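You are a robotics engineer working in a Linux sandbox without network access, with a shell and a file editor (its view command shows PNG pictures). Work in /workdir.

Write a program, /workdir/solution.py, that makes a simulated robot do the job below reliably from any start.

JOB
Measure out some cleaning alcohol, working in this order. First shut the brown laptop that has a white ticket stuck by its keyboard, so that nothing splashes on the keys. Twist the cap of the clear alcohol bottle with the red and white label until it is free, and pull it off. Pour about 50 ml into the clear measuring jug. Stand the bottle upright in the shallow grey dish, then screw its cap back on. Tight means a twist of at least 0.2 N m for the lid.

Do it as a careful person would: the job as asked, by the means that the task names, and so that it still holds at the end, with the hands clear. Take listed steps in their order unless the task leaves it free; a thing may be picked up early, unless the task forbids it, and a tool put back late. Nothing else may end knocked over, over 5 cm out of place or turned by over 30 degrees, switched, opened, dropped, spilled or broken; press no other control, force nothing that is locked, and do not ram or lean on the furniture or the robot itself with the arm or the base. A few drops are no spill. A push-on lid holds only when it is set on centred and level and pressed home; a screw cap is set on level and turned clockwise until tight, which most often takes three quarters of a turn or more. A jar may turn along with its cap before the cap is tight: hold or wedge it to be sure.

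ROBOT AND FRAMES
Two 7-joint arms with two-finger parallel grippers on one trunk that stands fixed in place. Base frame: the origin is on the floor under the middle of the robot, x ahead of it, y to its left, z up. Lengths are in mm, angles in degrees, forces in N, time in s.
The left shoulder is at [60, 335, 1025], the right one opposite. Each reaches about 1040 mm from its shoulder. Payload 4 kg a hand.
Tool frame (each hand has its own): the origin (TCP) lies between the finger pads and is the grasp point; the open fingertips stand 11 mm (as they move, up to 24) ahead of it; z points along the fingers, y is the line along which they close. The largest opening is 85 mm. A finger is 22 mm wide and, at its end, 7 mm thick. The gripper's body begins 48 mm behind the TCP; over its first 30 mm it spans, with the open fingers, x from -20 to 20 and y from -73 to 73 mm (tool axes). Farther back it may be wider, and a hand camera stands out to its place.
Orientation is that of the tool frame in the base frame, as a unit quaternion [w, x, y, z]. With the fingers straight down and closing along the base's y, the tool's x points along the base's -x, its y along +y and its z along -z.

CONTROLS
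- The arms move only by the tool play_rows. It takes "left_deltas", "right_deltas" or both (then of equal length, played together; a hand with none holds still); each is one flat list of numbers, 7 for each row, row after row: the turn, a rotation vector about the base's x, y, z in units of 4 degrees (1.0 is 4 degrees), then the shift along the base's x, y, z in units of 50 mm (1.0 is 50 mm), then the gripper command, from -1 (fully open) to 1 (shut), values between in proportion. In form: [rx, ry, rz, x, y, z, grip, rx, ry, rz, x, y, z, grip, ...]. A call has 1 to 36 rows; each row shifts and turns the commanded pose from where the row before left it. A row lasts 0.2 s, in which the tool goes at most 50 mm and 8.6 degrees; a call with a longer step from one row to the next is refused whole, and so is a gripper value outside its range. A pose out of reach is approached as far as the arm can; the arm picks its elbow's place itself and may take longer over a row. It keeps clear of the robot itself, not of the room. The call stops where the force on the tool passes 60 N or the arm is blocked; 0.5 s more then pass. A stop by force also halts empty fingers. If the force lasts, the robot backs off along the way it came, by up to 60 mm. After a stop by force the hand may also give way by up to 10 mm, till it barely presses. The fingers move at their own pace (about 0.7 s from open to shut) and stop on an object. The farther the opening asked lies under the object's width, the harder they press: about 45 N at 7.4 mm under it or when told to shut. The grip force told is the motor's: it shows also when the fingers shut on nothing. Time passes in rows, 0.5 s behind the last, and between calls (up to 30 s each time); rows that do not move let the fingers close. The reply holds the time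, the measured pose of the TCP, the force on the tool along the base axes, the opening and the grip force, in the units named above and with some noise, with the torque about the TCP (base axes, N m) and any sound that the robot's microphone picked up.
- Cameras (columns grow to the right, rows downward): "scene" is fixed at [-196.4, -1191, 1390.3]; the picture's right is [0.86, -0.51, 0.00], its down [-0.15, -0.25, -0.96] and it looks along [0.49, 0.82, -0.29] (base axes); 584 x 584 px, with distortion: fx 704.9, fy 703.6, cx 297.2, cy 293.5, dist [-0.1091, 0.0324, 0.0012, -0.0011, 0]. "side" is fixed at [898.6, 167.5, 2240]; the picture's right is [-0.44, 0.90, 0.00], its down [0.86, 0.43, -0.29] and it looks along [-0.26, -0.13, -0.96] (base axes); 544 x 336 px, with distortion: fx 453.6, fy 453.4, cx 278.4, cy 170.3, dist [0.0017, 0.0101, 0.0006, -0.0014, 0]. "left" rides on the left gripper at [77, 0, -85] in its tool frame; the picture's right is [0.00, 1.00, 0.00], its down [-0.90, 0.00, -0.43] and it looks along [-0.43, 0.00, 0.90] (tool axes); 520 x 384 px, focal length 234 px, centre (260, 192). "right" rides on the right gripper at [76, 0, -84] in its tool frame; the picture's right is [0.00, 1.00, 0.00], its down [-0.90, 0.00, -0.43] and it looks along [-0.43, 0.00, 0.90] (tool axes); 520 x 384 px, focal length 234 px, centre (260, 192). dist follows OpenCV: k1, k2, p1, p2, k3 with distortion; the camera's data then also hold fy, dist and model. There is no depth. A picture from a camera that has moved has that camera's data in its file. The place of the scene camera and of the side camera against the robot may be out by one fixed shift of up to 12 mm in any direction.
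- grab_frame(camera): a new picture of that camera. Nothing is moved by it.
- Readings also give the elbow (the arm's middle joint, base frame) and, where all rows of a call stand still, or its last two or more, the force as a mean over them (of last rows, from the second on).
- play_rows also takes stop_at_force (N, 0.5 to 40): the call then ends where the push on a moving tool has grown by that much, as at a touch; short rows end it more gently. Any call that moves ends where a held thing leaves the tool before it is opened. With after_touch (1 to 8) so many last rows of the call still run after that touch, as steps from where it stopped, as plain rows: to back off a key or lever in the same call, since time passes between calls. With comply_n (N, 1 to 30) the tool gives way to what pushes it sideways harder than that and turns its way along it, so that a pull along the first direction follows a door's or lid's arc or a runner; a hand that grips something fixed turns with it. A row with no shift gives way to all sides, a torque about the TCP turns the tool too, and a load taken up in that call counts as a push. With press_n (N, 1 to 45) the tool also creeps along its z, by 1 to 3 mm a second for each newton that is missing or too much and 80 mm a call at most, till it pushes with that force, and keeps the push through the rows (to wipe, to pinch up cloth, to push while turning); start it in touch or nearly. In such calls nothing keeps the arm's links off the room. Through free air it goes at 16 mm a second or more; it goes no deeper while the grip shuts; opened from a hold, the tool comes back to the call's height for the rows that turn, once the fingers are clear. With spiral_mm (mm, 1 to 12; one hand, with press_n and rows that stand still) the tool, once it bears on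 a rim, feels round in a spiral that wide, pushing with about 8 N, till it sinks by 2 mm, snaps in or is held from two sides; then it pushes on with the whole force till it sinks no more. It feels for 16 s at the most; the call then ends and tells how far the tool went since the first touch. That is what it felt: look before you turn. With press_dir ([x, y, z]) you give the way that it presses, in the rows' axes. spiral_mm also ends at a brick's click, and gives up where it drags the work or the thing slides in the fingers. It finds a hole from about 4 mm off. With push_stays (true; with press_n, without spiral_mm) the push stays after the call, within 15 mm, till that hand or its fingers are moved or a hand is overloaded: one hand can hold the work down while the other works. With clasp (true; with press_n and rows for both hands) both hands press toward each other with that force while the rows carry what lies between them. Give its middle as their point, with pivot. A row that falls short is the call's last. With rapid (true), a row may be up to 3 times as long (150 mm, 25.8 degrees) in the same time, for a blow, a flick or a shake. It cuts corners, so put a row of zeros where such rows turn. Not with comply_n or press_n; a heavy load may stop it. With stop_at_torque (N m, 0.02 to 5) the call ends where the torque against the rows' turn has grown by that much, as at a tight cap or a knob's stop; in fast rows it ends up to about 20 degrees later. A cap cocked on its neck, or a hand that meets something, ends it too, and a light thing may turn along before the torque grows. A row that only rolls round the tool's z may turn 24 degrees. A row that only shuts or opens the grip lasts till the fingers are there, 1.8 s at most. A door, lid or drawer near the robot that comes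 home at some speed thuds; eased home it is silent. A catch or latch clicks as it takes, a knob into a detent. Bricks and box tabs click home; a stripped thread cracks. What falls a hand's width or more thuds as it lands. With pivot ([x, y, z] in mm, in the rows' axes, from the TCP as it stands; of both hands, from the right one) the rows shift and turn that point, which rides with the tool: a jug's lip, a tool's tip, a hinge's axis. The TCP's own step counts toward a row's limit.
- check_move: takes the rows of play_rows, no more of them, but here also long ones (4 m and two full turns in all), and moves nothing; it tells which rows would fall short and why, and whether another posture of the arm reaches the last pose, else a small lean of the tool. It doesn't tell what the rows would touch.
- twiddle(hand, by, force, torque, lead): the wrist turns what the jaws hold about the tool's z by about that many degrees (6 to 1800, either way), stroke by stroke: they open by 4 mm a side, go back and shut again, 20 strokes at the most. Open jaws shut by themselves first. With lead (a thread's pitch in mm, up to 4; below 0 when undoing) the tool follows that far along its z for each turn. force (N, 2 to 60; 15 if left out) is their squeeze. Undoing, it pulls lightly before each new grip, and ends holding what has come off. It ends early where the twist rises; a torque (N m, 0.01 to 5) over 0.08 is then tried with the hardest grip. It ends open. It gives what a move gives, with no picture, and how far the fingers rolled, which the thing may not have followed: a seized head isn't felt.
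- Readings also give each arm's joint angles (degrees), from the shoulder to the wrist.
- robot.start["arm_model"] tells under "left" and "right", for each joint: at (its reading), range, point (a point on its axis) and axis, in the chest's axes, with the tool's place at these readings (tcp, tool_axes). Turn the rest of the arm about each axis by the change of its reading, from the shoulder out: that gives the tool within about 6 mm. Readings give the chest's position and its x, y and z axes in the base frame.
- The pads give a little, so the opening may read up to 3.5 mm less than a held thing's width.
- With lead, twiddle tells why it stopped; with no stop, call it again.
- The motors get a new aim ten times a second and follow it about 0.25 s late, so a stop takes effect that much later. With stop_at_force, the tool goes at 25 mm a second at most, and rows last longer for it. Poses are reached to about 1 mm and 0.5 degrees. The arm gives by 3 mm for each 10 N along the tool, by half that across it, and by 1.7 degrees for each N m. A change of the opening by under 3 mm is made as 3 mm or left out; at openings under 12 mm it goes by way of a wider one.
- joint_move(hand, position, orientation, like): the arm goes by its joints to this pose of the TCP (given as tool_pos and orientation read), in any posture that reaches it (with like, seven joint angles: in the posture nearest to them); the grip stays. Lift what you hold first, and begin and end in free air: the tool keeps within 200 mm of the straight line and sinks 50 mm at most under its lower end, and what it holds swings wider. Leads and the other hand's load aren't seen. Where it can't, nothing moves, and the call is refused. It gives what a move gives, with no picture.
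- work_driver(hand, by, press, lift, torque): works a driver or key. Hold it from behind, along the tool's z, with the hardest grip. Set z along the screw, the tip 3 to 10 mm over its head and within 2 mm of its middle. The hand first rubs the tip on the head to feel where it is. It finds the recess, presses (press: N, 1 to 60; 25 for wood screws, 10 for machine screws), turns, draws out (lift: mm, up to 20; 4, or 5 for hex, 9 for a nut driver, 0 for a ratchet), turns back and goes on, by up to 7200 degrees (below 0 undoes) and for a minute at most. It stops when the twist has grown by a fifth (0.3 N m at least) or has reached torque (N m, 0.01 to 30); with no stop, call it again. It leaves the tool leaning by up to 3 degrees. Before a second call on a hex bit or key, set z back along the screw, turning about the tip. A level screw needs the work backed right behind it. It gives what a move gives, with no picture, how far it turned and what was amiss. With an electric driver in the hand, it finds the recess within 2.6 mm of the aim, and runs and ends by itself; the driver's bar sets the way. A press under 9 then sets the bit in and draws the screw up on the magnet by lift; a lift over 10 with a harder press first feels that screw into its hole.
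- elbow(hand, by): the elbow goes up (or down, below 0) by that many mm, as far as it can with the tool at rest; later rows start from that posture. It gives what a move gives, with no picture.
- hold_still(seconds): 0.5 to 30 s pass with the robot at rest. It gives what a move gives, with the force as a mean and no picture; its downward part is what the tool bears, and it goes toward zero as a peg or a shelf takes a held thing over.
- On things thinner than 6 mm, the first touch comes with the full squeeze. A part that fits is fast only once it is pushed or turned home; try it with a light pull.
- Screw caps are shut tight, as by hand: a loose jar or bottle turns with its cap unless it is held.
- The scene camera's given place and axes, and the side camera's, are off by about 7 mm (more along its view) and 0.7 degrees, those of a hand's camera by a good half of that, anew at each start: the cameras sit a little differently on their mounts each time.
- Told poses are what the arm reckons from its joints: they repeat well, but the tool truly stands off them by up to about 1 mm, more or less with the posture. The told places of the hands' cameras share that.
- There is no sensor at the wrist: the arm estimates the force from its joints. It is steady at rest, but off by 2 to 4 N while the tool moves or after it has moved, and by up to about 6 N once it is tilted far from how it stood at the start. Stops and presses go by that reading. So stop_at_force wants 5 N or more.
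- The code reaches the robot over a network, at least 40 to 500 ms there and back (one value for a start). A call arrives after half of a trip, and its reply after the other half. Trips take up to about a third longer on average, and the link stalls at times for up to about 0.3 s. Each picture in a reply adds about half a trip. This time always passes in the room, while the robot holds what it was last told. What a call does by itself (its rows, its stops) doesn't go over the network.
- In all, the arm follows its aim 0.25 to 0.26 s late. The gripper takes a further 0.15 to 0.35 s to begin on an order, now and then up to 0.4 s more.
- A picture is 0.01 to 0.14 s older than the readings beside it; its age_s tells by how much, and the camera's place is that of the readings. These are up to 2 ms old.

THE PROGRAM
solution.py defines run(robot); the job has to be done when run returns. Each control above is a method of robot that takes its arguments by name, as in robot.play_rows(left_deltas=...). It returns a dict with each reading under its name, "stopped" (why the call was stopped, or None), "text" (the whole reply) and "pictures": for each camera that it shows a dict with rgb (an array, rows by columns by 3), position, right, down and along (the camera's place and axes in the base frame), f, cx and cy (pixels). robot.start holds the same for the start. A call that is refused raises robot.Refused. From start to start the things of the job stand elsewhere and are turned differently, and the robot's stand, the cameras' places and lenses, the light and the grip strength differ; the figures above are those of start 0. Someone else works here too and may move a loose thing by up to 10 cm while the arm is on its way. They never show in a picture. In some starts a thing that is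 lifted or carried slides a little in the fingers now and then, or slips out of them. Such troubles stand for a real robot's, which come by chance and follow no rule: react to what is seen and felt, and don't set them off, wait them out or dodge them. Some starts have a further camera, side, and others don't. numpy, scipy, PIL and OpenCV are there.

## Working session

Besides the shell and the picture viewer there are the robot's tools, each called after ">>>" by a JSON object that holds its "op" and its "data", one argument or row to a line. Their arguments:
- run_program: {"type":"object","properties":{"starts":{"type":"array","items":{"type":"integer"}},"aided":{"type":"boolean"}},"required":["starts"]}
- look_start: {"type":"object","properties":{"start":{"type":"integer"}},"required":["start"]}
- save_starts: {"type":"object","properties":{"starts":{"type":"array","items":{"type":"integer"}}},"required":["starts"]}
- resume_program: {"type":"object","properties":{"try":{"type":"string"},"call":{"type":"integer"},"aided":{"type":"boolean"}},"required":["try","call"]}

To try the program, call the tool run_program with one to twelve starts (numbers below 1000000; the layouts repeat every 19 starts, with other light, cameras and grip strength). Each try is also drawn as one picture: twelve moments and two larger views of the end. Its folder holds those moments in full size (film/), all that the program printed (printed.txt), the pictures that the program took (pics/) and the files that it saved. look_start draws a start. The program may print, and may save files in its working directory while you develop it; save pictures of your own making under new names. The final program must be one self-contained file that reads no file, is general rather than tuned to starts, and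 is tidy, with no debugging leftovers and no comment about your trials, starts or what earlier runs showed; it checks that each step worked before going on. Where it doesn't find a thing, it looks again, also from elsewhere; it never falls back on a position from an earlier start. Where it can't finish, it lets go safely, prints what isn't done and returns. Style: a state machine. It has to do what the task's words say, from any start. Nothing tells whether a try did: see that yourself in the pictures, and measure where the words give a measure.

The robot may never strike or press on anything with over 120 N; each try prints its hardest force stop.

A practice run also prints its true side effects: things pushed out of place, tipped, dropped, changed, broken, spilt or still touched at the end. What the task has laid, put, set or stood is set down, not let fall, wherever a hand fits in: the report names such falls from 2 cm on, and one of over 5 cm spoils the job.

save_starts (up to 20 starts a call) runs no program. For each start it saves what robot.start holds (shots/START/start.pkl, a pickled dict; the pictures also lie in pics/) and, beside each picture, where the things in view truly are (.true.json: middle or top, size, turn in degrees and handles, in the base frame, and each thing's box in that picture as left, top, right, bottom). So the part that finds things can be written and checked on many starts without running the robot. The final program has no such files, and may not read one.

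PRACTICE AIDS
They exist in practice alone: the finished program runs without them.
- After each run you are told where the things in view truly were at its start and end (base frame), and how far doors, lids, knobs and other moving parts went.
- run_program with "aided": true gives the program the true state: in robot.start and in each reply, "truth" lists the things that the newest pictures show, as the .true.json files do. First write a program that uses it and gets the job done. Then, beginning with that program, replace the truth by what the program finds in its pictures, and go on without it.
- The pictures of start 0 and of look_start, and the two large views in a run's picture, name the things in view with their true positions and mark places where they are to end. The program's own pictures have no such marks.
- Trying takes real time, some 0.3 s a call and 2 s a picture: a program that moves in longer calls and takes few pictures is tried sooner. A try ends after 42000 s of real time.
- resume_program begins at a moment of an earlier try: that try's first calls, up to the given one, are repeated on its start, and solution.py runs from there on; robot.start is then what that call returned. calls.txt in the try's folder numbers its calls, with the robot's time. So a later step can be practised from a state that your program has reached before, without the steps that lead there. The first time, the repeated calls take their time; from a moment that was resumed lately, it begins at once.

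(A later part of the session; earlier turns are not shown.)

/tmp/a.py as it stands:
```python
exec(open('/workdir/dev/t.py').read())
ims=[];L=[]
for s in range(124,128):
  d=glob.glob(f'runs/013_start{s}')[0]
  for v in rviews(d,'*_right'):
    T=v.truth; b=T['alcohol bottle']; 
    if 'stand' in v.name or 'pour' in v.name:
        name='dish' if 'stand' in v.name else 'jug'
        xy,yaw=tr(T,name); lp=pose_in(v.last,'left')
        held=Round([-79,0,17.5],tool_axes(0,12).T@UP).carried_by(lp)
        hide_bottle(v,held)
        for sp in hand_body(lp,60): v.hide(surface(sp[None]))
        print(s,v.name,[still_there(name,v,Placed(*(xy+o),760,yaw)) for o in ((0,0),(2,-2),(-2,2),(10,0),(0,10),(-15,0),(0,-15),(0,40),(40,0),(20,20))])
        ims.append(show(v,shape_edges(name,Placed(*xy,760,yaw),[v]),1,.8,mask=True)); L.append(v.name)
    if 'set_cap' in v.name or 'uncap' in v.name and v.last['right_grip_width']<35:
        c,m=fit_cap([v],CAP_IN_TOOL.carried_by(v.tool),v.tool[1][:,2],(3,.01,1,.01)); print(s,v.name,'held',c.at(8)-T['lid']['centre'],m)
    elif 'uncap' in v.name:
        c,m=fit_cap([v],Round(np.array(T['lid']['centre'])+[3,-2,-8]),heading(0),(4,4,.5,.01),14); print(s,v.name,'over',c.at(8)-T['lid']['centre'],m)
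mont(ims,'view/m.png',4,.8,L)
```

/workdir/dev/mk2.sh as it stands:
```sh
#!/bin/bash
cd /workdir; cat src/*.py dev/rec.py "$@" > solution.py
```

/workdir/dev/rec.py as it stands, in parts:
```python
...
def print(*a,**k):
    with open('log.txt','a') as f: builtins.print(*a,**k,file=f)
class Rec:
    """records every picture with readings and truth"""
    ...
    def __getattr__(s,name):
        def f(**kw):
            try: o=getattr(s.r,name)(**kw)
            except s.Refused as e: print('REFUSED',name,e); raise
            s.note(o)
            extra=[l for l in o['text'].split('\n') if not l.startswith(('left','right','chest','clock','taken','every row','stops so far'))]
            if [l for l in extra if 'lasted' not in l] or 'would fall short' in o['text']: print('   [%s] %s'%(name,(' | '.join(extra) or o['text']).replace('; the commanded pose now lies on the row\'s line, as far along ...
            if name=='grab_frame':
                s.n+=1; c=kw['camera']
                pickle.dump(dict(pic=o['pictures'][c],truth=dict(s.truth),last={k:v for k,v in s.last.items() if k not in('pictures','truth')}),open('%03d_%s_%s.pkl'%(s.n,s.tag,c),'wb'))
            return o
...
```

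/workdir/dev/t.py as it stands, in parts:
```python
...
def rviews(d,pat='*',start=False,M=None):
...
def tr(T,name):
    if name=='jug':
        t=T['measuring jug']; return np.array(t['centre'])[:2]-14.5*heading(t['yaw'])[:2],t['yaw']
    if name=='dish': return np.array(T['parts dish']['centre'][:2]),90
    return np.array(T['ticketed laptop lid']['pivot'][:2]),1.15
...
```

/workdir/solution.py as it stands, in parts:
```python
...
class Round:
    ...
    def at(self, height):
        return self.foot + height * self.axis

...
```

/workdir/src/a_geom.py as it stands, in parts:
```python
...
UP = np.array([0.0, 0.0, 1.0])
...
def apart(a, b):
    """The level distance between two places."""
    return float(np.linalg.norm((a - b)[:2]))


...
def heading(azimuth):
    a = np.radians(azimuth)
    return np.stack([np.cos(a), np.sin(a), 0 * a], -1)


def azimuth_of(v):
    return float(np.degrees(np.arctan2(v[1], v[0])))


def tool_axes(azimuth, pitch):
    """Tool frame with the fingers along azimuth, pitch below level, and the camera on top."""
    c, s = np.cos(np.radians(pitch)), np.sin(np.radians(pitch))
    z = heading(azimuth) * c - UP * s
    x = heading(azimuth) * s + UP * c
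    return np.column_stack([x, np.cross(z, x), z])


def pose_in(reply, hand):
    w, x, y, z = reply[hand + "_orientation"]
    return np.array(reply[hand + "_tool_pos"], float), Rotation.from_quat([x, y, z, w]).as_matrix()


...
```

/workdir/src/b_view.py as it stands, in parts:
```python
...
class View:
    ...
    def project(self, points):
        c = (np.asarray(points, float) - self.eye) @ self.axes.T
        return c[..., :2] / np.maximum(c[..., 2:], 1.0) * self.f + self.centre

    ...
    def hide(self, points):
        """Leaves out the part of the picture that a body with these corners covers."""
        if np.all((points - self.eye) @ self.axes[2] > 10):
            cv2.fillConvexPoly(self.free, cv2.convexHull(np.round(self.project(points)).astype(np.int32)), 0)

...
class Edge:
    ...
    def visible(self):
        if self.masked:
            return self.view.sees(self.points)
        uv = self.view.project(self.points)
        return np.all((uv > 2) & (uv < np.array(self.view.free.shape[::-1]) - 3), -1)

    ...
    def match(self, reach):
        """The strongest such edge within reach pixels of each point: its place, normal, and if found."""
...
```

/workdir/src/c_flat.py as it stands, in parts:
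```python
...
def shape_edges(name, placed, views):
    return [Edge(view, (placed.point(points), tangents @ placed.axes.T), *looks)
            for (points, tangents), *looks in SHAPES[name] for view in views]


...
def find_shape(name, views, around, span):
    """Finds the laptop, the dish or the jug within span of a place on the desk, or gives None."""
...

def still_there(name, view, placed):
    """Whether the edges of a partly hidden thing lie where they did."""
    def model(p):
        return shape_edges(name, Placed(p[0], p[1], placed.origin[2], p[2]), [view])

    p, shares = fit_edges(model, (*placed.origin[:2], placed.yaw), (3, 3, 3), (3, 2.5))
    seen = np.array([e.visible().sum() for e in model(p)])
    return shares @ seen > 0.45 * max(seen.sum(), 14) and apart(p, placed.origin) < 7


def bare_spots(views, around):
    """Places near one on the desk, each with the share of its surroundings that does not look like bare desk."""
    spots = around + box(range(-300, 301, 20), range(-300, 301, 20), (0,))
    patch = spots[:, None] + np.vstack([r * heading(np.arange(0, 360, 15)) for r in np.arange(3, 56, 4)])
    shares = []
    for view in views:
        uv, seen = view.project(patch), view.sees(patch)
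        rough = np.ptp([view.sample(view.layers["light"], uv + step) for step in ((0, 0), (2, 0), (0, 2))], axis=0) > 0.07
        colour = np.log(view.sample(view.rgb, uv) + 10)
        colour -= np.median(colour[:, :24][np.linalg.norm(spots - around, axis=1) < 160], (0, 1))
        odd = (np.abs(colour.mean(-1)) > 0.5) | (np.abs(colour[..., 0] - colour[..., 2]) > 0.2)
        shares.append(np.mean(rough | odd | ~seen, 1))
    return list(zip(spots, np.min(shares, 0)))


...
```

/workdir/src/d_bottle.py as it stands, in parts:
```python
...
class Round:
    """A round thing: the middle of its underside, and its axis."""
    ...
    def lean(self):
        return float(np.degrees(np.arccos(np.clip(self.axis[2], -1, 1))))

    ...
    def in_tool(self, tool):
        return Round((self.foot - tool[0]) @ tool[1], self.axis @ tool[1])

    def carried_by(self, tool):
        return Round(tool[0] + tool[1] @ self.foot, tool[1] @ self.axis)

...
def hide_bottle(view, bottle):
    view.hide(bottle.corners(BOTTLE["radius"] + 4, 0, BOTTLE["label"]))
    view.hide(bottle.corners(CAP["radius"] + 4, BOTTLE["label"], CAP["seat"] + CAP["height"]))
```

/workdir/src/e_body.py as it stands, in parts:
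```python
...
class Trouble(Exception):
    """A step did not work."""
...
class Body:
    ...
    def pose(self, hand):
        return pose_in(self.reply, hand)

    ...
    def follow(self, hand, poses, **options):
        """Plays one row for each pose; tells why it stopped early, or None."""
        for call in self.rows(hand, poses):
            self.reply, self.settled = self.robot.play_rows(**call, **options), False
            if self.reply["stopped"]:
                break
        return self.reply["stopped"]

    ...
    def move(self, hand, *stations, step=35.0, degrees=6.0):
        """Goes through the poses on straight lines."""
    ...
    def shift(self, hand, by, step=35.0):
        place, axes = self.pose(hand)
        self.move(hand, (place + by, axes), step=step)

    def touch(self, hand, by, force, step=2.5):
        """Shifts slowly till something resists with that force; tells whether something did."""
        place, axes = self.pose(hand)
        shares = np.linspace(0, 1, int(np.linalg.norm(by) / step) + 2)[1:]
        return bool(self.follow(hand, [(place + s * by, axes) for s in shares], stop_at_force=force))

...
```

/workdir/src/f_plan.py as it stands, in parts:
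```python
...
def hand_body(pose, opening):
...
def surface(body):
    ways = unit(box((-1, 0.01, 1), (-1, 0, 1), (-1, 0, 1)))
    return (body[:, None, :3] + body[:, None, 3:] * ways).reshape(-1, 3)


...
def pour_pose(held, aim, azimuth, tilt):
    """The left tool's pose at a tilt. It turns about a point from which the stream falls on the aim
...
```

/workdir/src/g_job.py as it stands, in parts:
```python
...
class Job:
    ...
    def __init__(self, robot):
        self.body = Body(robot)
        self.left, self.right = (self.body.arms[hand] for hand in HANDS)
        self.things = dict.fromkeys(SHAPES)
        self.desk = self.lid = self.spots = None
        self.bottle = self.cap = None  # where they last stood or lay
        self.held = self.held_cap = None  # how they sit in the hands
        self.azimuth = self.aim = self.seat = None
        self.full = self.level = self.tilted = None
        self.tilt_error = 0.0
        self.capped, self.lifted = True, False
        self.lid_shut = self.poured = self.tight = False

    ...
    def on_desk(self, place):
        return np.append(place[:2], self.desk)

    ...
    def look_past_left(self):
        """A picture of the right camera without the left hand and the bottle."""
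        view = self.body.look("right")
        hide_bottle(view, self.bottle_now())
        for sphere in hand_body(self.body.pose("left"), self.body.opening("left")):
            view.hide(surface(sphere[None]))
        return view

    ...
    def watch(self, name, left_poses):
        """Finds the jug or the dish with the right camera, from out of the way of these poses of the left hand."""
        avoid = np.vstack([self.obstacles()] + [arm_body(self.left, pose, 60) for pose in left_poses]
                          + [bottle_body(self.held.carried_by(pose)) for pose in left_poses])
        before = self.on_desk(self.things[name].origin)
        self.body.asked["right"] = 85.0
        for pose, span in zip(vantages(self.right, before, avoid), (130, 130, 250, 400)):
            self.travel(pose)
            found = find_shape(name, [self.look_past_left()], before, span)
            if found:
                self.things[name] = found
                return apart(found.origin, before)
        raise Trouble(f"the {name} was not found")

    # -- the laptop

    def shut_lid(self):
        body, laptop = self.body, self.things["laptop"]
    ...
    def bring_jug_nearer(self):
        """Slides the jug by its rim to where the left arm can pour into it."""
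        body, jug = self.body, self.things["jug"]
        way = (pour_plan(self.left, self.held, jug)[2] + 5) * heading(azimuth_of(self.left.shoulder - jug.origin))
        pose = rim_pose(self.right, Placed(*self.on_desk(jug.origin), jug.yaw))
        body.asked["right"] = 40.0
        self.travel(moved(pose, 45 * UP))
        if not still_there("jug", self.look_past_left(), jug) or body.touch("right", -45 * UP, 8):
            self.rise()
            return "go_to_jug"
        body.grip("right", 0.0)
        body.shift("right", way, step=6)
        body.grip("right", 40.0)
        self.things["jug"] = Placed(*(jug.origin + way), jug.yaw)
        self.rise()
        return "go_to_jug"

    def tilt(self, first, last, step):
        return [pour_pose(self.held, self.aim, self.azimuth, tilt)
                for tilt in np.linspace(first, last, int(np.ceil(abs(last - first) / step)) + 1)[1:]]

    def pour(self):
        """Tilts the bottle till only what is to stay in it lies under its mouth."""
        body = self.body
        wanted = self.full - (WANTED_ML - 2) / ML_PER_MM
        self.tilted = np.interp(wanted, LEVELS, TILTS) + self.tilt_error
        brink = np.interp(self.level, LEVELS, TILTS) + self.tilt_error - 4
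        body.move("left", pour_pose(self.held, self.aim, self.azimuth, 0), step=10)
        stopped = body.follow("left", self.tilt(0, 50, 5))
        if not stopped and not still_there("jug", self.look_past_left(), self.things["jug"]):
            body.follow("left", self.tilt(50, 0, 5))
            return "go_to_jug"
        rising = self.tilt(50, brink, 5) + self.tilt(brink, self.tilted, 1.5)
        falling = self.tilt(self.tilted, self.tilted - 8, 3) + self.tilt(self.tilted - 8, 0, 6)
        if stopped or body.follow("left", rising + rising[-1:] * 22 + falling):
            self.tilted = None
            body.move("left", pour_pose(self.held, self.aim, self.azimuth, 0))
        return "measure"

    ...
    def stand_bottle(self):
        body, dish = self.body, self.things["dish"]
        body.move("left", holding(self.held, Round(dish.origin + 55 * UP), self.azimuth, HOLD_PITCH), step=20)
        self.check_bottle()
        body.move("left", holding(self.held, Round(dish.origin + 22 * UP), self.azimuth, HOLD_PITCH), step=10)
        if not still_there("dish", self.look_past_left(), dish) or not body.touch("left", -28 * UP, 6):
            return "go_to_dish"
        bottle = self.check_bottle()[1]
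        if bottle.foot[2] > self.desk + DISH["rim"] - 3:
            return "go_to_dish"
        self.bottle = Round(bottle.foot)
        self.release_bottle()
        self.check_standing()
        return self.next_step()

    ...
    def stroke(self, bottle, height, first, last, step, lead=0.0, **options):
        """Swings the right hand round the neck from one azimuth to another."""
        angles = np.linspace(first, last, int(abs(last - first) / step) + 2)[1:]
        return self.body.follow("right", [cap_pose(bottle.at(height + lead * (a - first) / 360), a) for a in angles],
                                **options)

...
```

View /workdir/view/m.png

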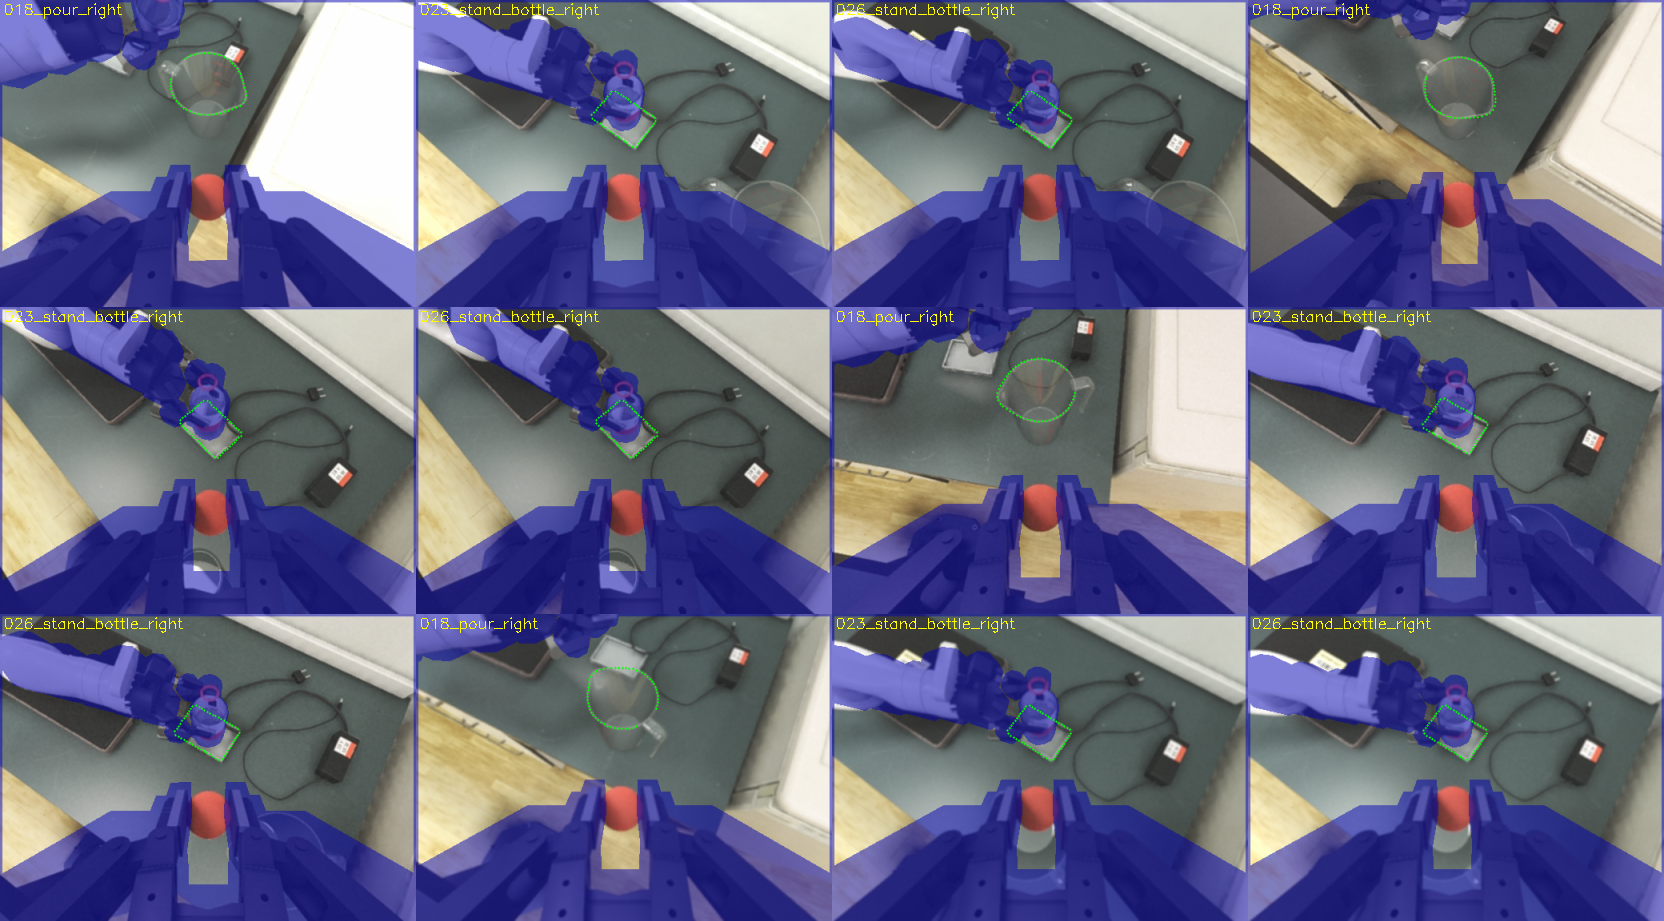

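```bash
cd /workdir; python3 - <<'E'
def sub(f,a,b):
    s=open(f).read(); assert s.count(a)==1,(f,a,s.count(a)); open(f,'w').write(s.replace(a,b))
sub('src/c_flat.py','return shares @ seen > 0.45 * max(seen.sum(), 14) and apart(p, placed.origin) < 7','return seen.sum() >= 10 and min(shares[seen >= 5], default=0) > 0.5 and apart(p, placed.origin) < 7')
E
python3 /tmp/a.py | grep -v cap | sed 's/np.False_/F/g; s/False/F/g; s/True/T/g'
cat > dev/log.py <<'E'
def _fmt(o):
    if isinstance(o,Round): return 'R%s lean %.1f'%(o.foot,o.lean())
    if isinstance(o,Placed): return 'P%s %.0f'%(o.origin[:2],o.yaw)
    if isinstance(o,tuple): return _fmt(o[0])+(' m%.2f'%o[1] if isinstance(o[1],float) else '')
    if isinstance(o,(float,np.floating)): return '%.1f'%o
    return str(o)
REC=[None]; DEPTH=[0]
def _logged(name):
    f=globals()[name]
    def g(*a,**k):
        DEPTH[0]+=1
        try: o=f(*a,**k)
        finally: DEPTH[0]-=1
        if DEPTH[0]: return o
        r=REC[0]; ex=''
        T=r.truth
        try:
            b=o[0] if isinstance(o,tuple) else o
            if isinstance(b,Round):
                if 'cap' in name: ex='err %s tilt %s'%(b.at(8)-T['lid']['centre'],T['lid'].get('tilt'))+' intool %s'%b.in_tool(pose_in(r.last,'right')).foot
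                else: ex='err %s'%(b.at(84)-T['alcohol bottle']['centre'])
            if isinstance(o,Placed) and a[0]=='jug': ex='err %s'%(o.origin[:2]-np.array(T['measuring jug']['centre'][:2])+14.5*heading(T['measuring jug']['yaw'])[:2])
            if isinstance(o,Placed) and a[0]=='dish': ex='err %s'%(o.origin[:2]-T['parts dish']['centre'][:2])
        except Exception: pass
        if name=='fit_held' and o: ex+=' intool %s'%o.in_tool(a[0].tool).foot
        print('  #%d'%r.n,name,a[0] if isinstance(a[0],str) else '',_fmt(o),ex); return o
    globals()[name]=g
for _n in 'find_bottle fit_standing fit_with_mount fit_held cap_height liquid_level fit_cap find_cap fit_neck find_shape lid_angle still_there'.split(): _logged(_n)
_Job=Job; _run=run
class Job(_Job):
    def __getattribute__(s,name):
        f=object.__getattribute__(s,name)
        if sys._getframe(1).f_code.co_name=='run' and callable(f):
            r=REC[0]; r.tag=name; print('>',name,'t',r.last['clock'],'real %d'%(time.time()-r.t0)); JOB[0]=s
        return f
JOB=[None]
def run(robot):
    r=REC[0]=Rec(robot)
    try: _run(r)
    except Exception: print(traceback.format_exc()[-1200:]); builtins.print('CRASH')
    print('> end t',r.last['clock'],'real %d'%(time.time()-r.t0))
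E
cat > dev/dry.py <<'E'
def _dry_pour(self):
    self.body.move("left", pour_pose(self.held, self.aim, self.azimuth, 0), step=10)
    stopped=self.body.follow("left", self.tilt(0, 40, 5))
    ok=still_there("jug", self.look_past_left(), self.things["jug"])
    self.body.move("left", pour_pose(self.held, self.aim, self.azimuth, 0))
    if not ok: return "go_to_jug"
    self.full=self.level+16.5
    return "measure"
Job.pour=_dry_pour
E
cat > dev/strokes.py <<'E'
def _stroke(self,*a,**k):
    o=_Job.stroke(self,*a,**k)
    if self.body.asked['right']<30:
        L=REC[0].last; print('   stroke to az %.0f'%azimuth_of(self.body.pose("right")[1][:, 2]),'Tz',L['right_ft_torque'][2],L['left_ft_torque'][2],'F',L['right_force'],'w',L['right_grip_width'],'elbows',int(L['left_elbow'][2]),int(L['right_elbow'][2]))
    return o
Job.stroke=_stroke
E
sed -i "s/'taken','every row','stops so far'))\]/'taken','every row','stops so far'))]/" dev/rec.py; dev/mk2.sh dev/log.py dev/dry.py dev/strokes.py; python3 -c "import solution"
```

```text
124 018_pour_right [T, T, T, F, F, F, F, F, F, F]
124 023_stand_bottle_right [T, T, T, F, F, F, F, T, F, F]
124 026_stand_bottle_right [T, T, T, F, F, F, F, F, F, F]
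125 018_pour_right [T, T, T, F, F, F, F, F, F, F]
125 023_stand_bottle_right [T, T, T, F, F, F, F, F, F, F]
125 026_stand_bottle_right [T, T, T, F, F, F, F, T, F, F]
126 018_pour_right [T, T, T, F, F, F, F, F, F, F]
126 023_stand_bottle_right [T, T, T, F, F, F, F, T, F, F]
126 026_stand_bottle_right [T, T, T, F, F, F, F, T, F, F]
127 018_pour_right [T, T, T, F, F, F, F, F, F, F]
127 023_stand_bottle_right [F, F, F, F, F, F, F, F, F, F]
127 026_stand_bottle_right [F, F, F, F, F, F, F, F, F, F]
```

```bash
cd /workdir; python3 - <<'E'
def sub(f,a,b):
    s=open(f).read(); assert s.count(a)==1,(f,a,s.count(a)); open(f,'w').write(s.replace(a,b))
def between(f,a,b,new):
    s=open(f).read(); i=s.index(a); j=s.index(b,i) if b else len(s); open(f,'w').write(s[:i]+new+s[j:])
between('src/c_flat.py','def still_there(','def bare_spots(','''def still_there(name, placed, before, now):
    """Whether a thing's edges, as far as they are not hidden, lie where an earlier picture from there shows them."""
    for old, new in zip(shape_edges(name, placed, [before]), shape_edges(name, placed, [now])):
        (was, normal, found), (lies, _, again) = old.match(2.5), new.match(2.5)
        same = again & (np.abs(((lies - was) * normal).sum(1)) < 1.2)
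        compared = found & new.visible()
        if compared.sum() >= 4 and same[compared].mean() < 0.45:
            return False
    return True


''')
sub('src/g_job.py','''            found = find_shape(name, [self.look_past_left()], before, span)
''','''            self.watched = self.look_past_left()
            found = find_shape(name, [self.watched], before, span)
''')
sub('src/g_job.py','''        raise Trouble(f"the {name} was not found")
''','''        raise Trouble(f"the {name} was not found")

    def unmoved(self, name):
        return still_there(name, self.things[name], self.watched, self.look_past_left())
''')
sub('src/g_job.py','self.desk = self.lid = self.spots = None','self.desk = self.lid = self.spots = self.watched = None')
sub('src/g_job.py','''        if not still_there("jug", self.look_past_left(), jug) or body.touch("right", -45 * UP, 8):
''','''        seen = find_shape("jug", [self.look_past_left()], self.on_desk(jug.origin), 30)
        if not seen or apart(seen.origin, jug.origin) > 8 or body.touch("right", -45 * UP, 8):
''')
sub('src/g_job.py','not still_there("jug", self.look_past_left(), self.things["jug"])','not self.unmoved("jug")')
sub('src/g_job.py','not still_there("dish", self.look_past_left(), dish)','not self.unmoved("dish")')
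sub('dev/dry.py','still_there("jug", self.look_past_left(), self.things["jug"])','self.unmoved("jug")')
E
cat > /tmp/a.py <<'E'
exec(open('/workdir/dev/t.py').read())
for s in range(124,128):
  d=glob.glob(f'runs/013_start{s}')[0]
  for v in rviews(d,'*_right'):
    T=v.truth
    if not any(k in v.name for k in ('go_to','stand','pour')): continue
    name='dish' if 'stand' in v.name or 'dish' in v.name else 'jug'
    lp=pose_in(v.last,'left')
    held=Round([-79,0,17.5],tool_axes(0,12).T@UP).carried_by(lp)
    hide_bottle(v,held)
    for sp in hand_body(lp,60): v.hide(surface(sp[None]))
    if 'go_to' in v.name:
        before=v; P=find_shape(name,[v],np.append(tr(T,name)[0],760),130); continue
    out=[]
    for o in ((0,0),(2,-2),(-2,2),(10,0),(0,10),(-15,0),(0,-15),(0,40),(40,0),(20,20),(0,-40),(0,70)):
        import copy
        w=copy.copy(v); shift=(v.project(P.origin+[*o,11+134*(name=='jug')])-v.project(P.origin+[0,0,11+134*(name=='jug')]))
        w.layers={k:cv2.warpAffine(x,np.float32([[1,0,shift[0]],[0,1,shift[1]]]),x.shape[::-1]) for k,x in v.layers.items()}
        out.append('T' if still_there(name,P,before,w) else 'F')
    print(s,v.name,' '.join(out))
E
python3 /tmp/a.py;  dev/mk2.sh dev/log.py dev/dry.py dev/strokes.py; python3 -c "import solution"
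```

```text
124 018_pour_right T F T F F F F F F F F F
124 023_stand_bottle_right T T T F F F F F F F F F
124 026_stand_bottle_right T T T F F F F F F F F F
125 018_pour_right T F F F F F F F F F F F
125 023_stand_bottle_right T T T F F F F F F F F F
125 026_stand_bottle_right T T T F F F F F F F F F
126 018_pour_right T T T F F F F F F F F F
126 023_stand_bottle_right T T T F F F F F F F F F
126 026_stand_bottle_right T T T F F F F F F F F F
127 018_pour_right T F F F F F F F F F F F
127 023_stand_bottle_right T T T F F F F F F F F F
127 026_stand_bottle_right T F T F F F F F F F F F
```

>>> {"op": "run_program", "data": {
  "starts": [143,145,150,141],
  "aided": true
}}

```text
start 143: the program ran to its end; ended at 352 s after 192 calls; force stops 0; side effects: none; picture: runs/017_start143/film.png
truly, at the start (base frame, mm): ticketed laptop lid middle [909.0, 244.0, 914.0], turned to 70.0 degrees (shut 0.0, open 112.0); alcohol bottle middle [579.0, -6.0, 844.0], turned -59.0 degrees; measuring jug middle [797.0, -401.0, 832.0], turned 89.0 degrees; parts dish middle [850.0, -120.0, 766.0], turned 90.0 degrees; lid middle [579.0, -6.0, 923.0], turned -59.0 degrees
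truly, at the end (base frame, mm): ticketed laptop lid middle [818.0, 242.0, 786.0], turned to -0.0 degrees (shut 0.0, open 112.0); alcohol bottle middle [848.0, -122.0, 848.0], turned -54.0 degrees; measuring jug middle [771.0, -374.0, 832.0], turned 86.0 degrees; parts dish middle [850.0, -120.0, 766.0], turned 90.0 degrees; lid middle [848.0, -122.0, 927.0], turned 13.0 degrees; mains lead middle [1001.0, -220.0, 771.0]; charger lead middle [901.0, -297.0, 763.0]; ticketed laptop middle [820.0, 242.0, 770.0], turned -89.0 degrees; loose mains plug middle [1114.0, -241.0, 767.0], turned -33.0 degrees; laptop charger middle [950.0, -400.0, 775.0], turned 0.0 degrees; charger tip middle [1089.0, -360.0, 765.0], turned 11.0 degrees
truly, parts that move: ticketed laptop lid turns from 0 (shut) to 112 (open) degrees: 70 at the start, -0 to 70 on the way, -0 at the end; right desk top drawer slides from 0 (shut) to 430 (open) mm: 0 at the start, 0 to 0 on the way, 0 at the end; right desk second drawer slides from 0 (shut) to 430 (open) mm: 0 at the start, 0 to 0 on the way, 0 at the end

start 145: the program ran to its end; ended at 396 s after 178 calls; force stops 0; side effects: none; picture: runs/017_start145/film.png
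truly, at the start (base frame, mm): ticketed laptop lid middle [759.0, 144.0, 914.0], turned to 70.0 degrees (shut 0.0, open 112.0); alcohol bottle middle [566.0, -236.0, 844.0], turned -95.0 degrees; measuring jug middle [548.0, -444.0, 832.0], turned -65.0 degrees; parts dish middle [700.0, -220.0, 766.0], turned 90.0 degrees; lid middle [566.0, -236.0, 923.0], turned -95.0 degrees; computer mouse middle [588.0, 599.0, 777.0], turned -80.0 degrees
truly, at the end (base frame, mm): ticketed laptop lid middle [668.0, 142.0, 786.0], turned to -0.0 degrees (shut 0.0, open 112.0); alcohol bottle middle [696.0, -221.0, 848.0], turned -87.0 degrees; measuring jug middle [548.0, -444.0, 832.0], turned -65.0 degrees; parts dish middle [700.0, -220.0, 766.0], turned 90.0 degrees; lid middle [696.0, -221.0, 927.0], turned -109.0 degrees; mains lead middle [852.0, -320.0, 772.0]; charger lead middle [749.0, -400.0, 763.0]; ticketed laptop middle [670.0, 142.0, 770.0], turned -89.0 degrees; loose mains plug middle [964.0, -341.0, 767.0], turned -33.0 degrees; laptop charger middle [800.0, -500.0, 775.0], turned 0.0 degrees; charger tip middle [939.0, -460.0, 765.0], turned 11.0 degrees
truly, parts that move: ticketed laptop lid turns from 0 (shut) to 112 (open) degrees: 70 at the start, -0 to 70 on the way, -0 at the end; ticketed laptop power button slides from 0 (shut) to 2 (open) mm: -0 at the start, -0 to -0 on the way, -0 at the end; ticketed laptop test button slides from 0 (shut) to 2 (open) mm: -0 at the start, -0 to -0 on the way, -0 at the end; right desk top drawer slides from 0 (shut) to 430 (open) mm: 0 at the start, 0 to 0 on the way, 0 at the end; right desk second drawer slides from 0 (shut) to 430 (open) mm: 0 at the start, 0 to 0 on the way, 0 at the end

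start 150: the program ran to its end; ended at 636 s after 368 calls; force stops 0; side effects: none; picture: runs/017_start150/film.png
truly, at the start (base frame, mm): ticketed laptop lid middle [859.0, 194.0, 914.0], turned to 70.0 degrees (shut 0.0, open 112.0); alcohol bottle middle [571.0, -67.0, 844.0], turned -92.0 degrees; measuring jug middle [710.0, -458.0, 832.0], turned -120.0 degrees; parts dish middle [800.0, -170.0, 766.0], turned 90.0 degrees; lid middle [571.0, -67.0, 923.0], turned -92.0 degrees
truly, at the end (base frame, mm): ticketed laptop lid middle [768.0, 192.0, 786.0], turned to -0.0 degrees (shut 0.0, open 112.0); alcohol bottle middle [801.0, -173.0, 848.0], turned -92.0 degrees; measuring jug middle [707.0, -450.0, 832.0], turned -116.0 degrees; parts dish middle [800.0, -170.0, 766.0], turned 90.0 degrees; lid middle [801.0, -173.0, 927.0], turned -10.0 degrees; mains lead middle [951.0, -270.0, 772.0]; charger lead middle [852.0, -346.0, 763.0]; ticketed laptop middle [770.0, 192.0, 770.0], turned -89.0 degrees; loose mains plug middle [1064.0, -291.0, 767.0], turned -33.0 degrees; laptop charger middle [900.0, -450.0, 775.0], turned 0.0 degrees; charger tip middle [1039.0, -410.0, 764.0], turned 11.0 degrees
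truly, parts that move: ticketed laptop lid turns from 0 (shut) to 112 (open) degrees: 70 at the start, -0 to 70 on the way, -0 at the end; ticketed laptop power button slides from 0 (shut) to 2 (open) mm: -0 at the start, -0 to -0 on the way, -0 at the end; ticketed laptop test button slides from 0 (shut) to 2 (open) mm: -0 at the start, -0 to -0 on the way, -0 at the end; right desk top drawer slides from 0 (shut) to 430 (open) mm: 0 at the start, 0 to 0 on the way, 0 at the end; right desk second drawer slides from 0 (shut) to 430 (open) mm: 0 at the start, 0 to 0 on the way, 0 at the end

start 141: the program ran to its end; ended at 159 s after 89 calls; force stops 0; side effects: none; picture: runs/017_start141/film.png
truly, at the start (base frame, mm): ticketed laptop lid middle [809.0, 344.0, 914.0], turned to 70.0 degrees (shut 0.0, open 112.0); alcohol bottle middle [493.0, 25.0, 844.0], turned 3.0 degrees; measuring jug middle [563.0, -182.0, 832.0], turned 139.0 degrees; parts dish middle [750.0, -20.0, 766.0], turned 90.0 degrees; lid middle [493.0, 25.0, 923.0], turned 3.0 degrees
truly, at the end (base frame, mm): ticketed laptop lid middle [718.0, 342.0, 786.0], turned to -0.0 degrees (shut 0.0, open 112.0); alcohol bottle middle [493.0, 25.0, 844.0], turned 4.0 degrees; measuring jug middle [563.0, -182.0, 832.0], turned 139.0 degrees; parts dish middle [750.0, -20.0, 766.0], turned 90.0 degrees; lid middle [493.0, 25.0, 925.0], turned 94.0 degrees; ticketed laptop middle [720.0, 342.0, 770.0], turned -89.0 degrees; charger lead middle [799.0, -200.0, 763.0]
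truly, parts that move: ticketed laptop lid turns from 0 (shut) to 112 (open) degrees: 70 at the start, -0 to 70 on the way, -0 at the end; ticketed laptop power button slides from 0 (shut) to 2 (open) mm: -0 at the start, -0 to -0 on the way, -0 at the end; ticketed laptop test button slides from 0 (shut) to 2 (open) mm: -0 at the start, -0 to -0 on the way, -0 at the end; right desk top drawer slides from 0 (shut) to 430 (open) mm: 0 at the start, 0 to 0 on the way, 0 at the end; right desk second drawer slides from 0 (shut) to 430 (open) mm: 0 at the start, 0 to 0 on the way, 0 at the end
```

```bash
cd /workdir; cut -c1-190 runs/017_start143/log.txt | grep -v 'fit_held\|fit_standing'; echo ======; cut -c1-190 runs/017_start141/log.txt | tail -42
```

```text
> survey t 0.0 real 0
  #3 find_bottle  R[579.2  -6.1 758.7] lean 0.0 err [ 0.2 -0.1 -1.3]
  #3 find_shape laptop P[955.7 243.3] 1 
  #3 find_shape dish P[ 850.7 -120.9] 90 err [ 0.7 -0.9]
  #3 find_shape jug P[ 797.4 -418.8] 81 err [ 0.6 -3.3]
  #3 lid_angle  71.0 
> shut_lid t 18.1 real 46
   [play_rows] stopped in row 18 (left hand): force
  #4 find_shape laptop None 
> go_to_bottle t 50.9 real 130
  #5 find_bottle  R[579.7  -6.4 760.5] lean 0.0 err [ 0.7 -0.4  0.5]
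> take_bottle t 58.4 real 147
  #8 fit_with_mount  R[578.8  -6.  760.9] lean 0.0 err [-0.2 -0.   0.9]
  #9 cap_height  155.1 
  #9 liquid_level  63.0 
  #9 liquid_level  63.0 
> uncap t 73.7 real 187
  #10 cap_height  155.1 
  #11 fit_cap  R[578.6  -6.1 915.9] lean 0.0 m1.00 err [-0.4 -0.1 -0.1] tilt 0 intool [-37.6  -1.   54. ]
   stroke to az 77 Tz 0.03 0.54 F [2.0, -1.3, -0.8] w 29.2 elbows 951 1356
  #12 cap_height  156.0 
   stroke to az 77 Tz 0.0 0.52 F [1.4, -2.0, 3.5] w 29.2 elbows 951 1300
  #13 cap_height  157.1 
   stroke to az 77 Tz -0.06 0.4 F [0.9, -0.2, 2.5] w 29.2 elbows 951 1245
  #14 cap_height  158.1 
   stroke to az 76 Tz -0.07 0.4 F [2.1, -1.9, 1.0] w 29.2 elbows 951 1211
  #15 cap_height  158.0 
  #16 fit_cap  R[578.8  -5.  979.3] lean 0.1 m0.67 err [-0.2  0.  -0.7] tilt 0 intool [-11.9   0.   24.4]
> put_cap_down t 140.2 real 447
   [play_rows] stopped in row 9 (right hand): force
  #17 fit_cap  R[ 610.6 -120.8  760.9] lean 0.0 m1.00 err [-0.4  0.2  0.9] tilt 0 intool [-56.    0.4  76.2]
> go_to_jug t 155.9 real 496
  #18 find_shape jug P[ 795.8 -416.2] 91 err [-0.9 -0.7]
> bring_jug_nearer t 160.8 real 510
  #19 find_shape jug P[ 796.2 -414.3] 90 err [-0.6  1.2]
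> go_to_jug t 178.9 real 559
  #20 find_shape jug P[ 769.4 -388.7] 85 err [-0.6 -0.2]
> pour t 192.8 real 598
  #22 still_there jug True 
> measure t 200.9 real 622
  #23 liquid_level  63.1 
> go_to_dish t 203.1 real 630
  #25 find_shape dish P[ 848.6 -121.7] 90 err [-1.4 -1.7]
> stand_bottle t 215.8 real 664
  #27 still_there dish True 
   [play_rows] stopped in row 12 (left hand): force
> fetch_cap t 234.3 real 711
  #30 fit_cap  R[ 610.6 -121.   760.9] lean 0.0 m1.00 err [-0.4 -0.   0.9] tilt 0 intool [-58.3   0.4  79. ]
> set_cap t 249.7 real 744
  #32 fit_cap  R[ 823.1 -165.5  944.8] lean 0.3 m0.67 err [-0.9 -0.5 -0.2] tilt 0 intool [-14.   -0.3  25.6]
  #32 fit_neck  R[ 848.2 -122.5  765.3] lean 0.0 err [-0.8 -0.5  1.3]
  #33 fit_cap  R[ 847.8 -121.7  939.9] lean 1.1 m0.96 err [-0.1 -0.5  0.9] tilt 0 intool [-13.6  -0.2  24.8]
  #34 fit_cap  R[ 848.7 -121.7  937.7] lean 0.1 m0.96 err [-0.3  0.3  0.7] tilt 1 intool [-13.5  -0.   25.3]
  #35 fit_cap  R[ 849.6 -122.7  937.6] lean 0.3 m1.00 err [-0.4 -0.8  0.6] tilt 1 intool [-14.    0.1  24.8]
  #36 fit_cap  R[ 847.6 -121.7  937.4] lean 1.0 m0.96 err [-0.3 -0.6  0.4] tilt 0 intool [-13.6  -0.1  24.9]
  #37 fit_cap  R[ 848.8 -122.2  922.7] lean 1.0 m0.96 err [-0.2 -0.3  0.7] tilt 0 intool [-13.8   0.   25.1]
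> tighten t 282.6 real 824
  #39 cap_height  158.1 
  #40 fit_cap  R[ 848.8 -122.8  922.6] lean 0.0 m1.00 err [-0.2 -0.8  0.6] tilt 0 intool [-37.5  -0.5  54.2]
   stroke to az -25 Tz 0.38 0.44 F [-0.1, -1.5, -0.4] w 29.2 elbows 1004 1111
  #41 cap_height  157.0 
   stroke to az -25 Tz 0.23 0.34 F [-3.0, 0.2, 1.3] w 29.5 elbows 1005 1117
  #42 cap_height  156.1 
   stroke to az -25 Tz 0.18 0.23 F [-0.7, 0.1, 0.8] w 29.2 elbows 1005 1124
  #43 cap_height  155.3 
   [play_rows] stopped in row 7 (right hand): the torque grew by the amount asked; the commanded pose is now the measured one
   stroke to az 38 Tz -0.17 0.68 F [-0.2, -0.7, 1.6] w 29.2 elbows 1001 1218
  #44 cap_height  155.1 
> let_go t 344.1 real 1015
Done: about 49 ml were poured.
> end t 351.5 real 1029
======
> go_to_bottle t 55.3 real 126
  #5 find_bottle  R[491.9  25.3 760.6] lean 0.0 err [-1.1  0.3  0.6]
> take_bottle t 62.1 real 142
  #6 fit_standing  R[492.5  24.3 759.6] lean 0.0 err [-0.5 -0.7 -0.4]
  #7 fit_standing  R[492.6  25.1 760. ] lean 0.0 err [-0.4  0.1 -0. ]
  #8 fit_standing  R[493.1  25.  759.4] lean 0.0 err [ 0.1 -0.  -0.6]
  #8 fit_with_mount  R[492.9  25.1 759.7] lean 0.0 err [-0.1  0.1 -0.3]
  #9 fit_held  R[492.3  25.2 759.7] lean 0.7 err [-0.4 -0.8 -0.4] intool [-78.8   0.7  16.4]
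  #9 cap_height  155.1 
  #9 liquid_level  59.3 
  #9 liquid_level  59.3 
> uncap t 82.2 real 194
  #10 fit_held  R[492.3  25.1 759.6] lean 0.7 err [-0.3 -0.9 -0.4] intool [-78.8   0.7  16.5]
  #10 cap_height  155.1 
  #11 fit_cap  R[491.9  23.9 914.8] lean 0.0 m1.00 err [-1.1 -0.1 -1.2] tilt 0 intool [-38.    1.9  52.7]
   stroke to az 84 Tz 0.0 -0.2 F [2.7, -2.9, 1.8] w 29.7 elbows 904 1375
  #12 fit_held  R[491.1  24.9 759.3] lean 1.0 err [-0.1 -1.3 -0.7] intool [-79.1   0.6  16. ]
  #12 cap_height  156.2 
uncap: the right hand did not get to its place: out of reach
> recover t 113.5 real 317
recover: the right hand did not get to its place: out of reach
> recover t 118.2 real 331
recover: the right hand did not get to its place: out of reach
> recover t 122.5 real 345
recover: the right hand did not get to its place: out of reach
> recover t 126.6 real 362
recover: the right hand did not get to its place: out of reach
> recover t 130.7 real 376
recover: the right hand did not get to its place: out of reach
> recover t 134.9 real 389
recover: the right hand did not get to its place: out of reach
> recover t 139.0 real 401
recover: the right hand did not get to its place: out of reach
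> recover t 143.1 real 415
recover: the right hand did not get to its place: out of reach
> recover t 147.2 real 428
recover: the right hand did not get to its place: out of reach
> recover t 151.3 real 440
recover: the right hand did not get to its place: out of reach
> give_up t 155.4 real 451
Not done: pouring 50 ml, standing the bottle in the dish, screwing the cap back on
> end t 159.0 real 458
```

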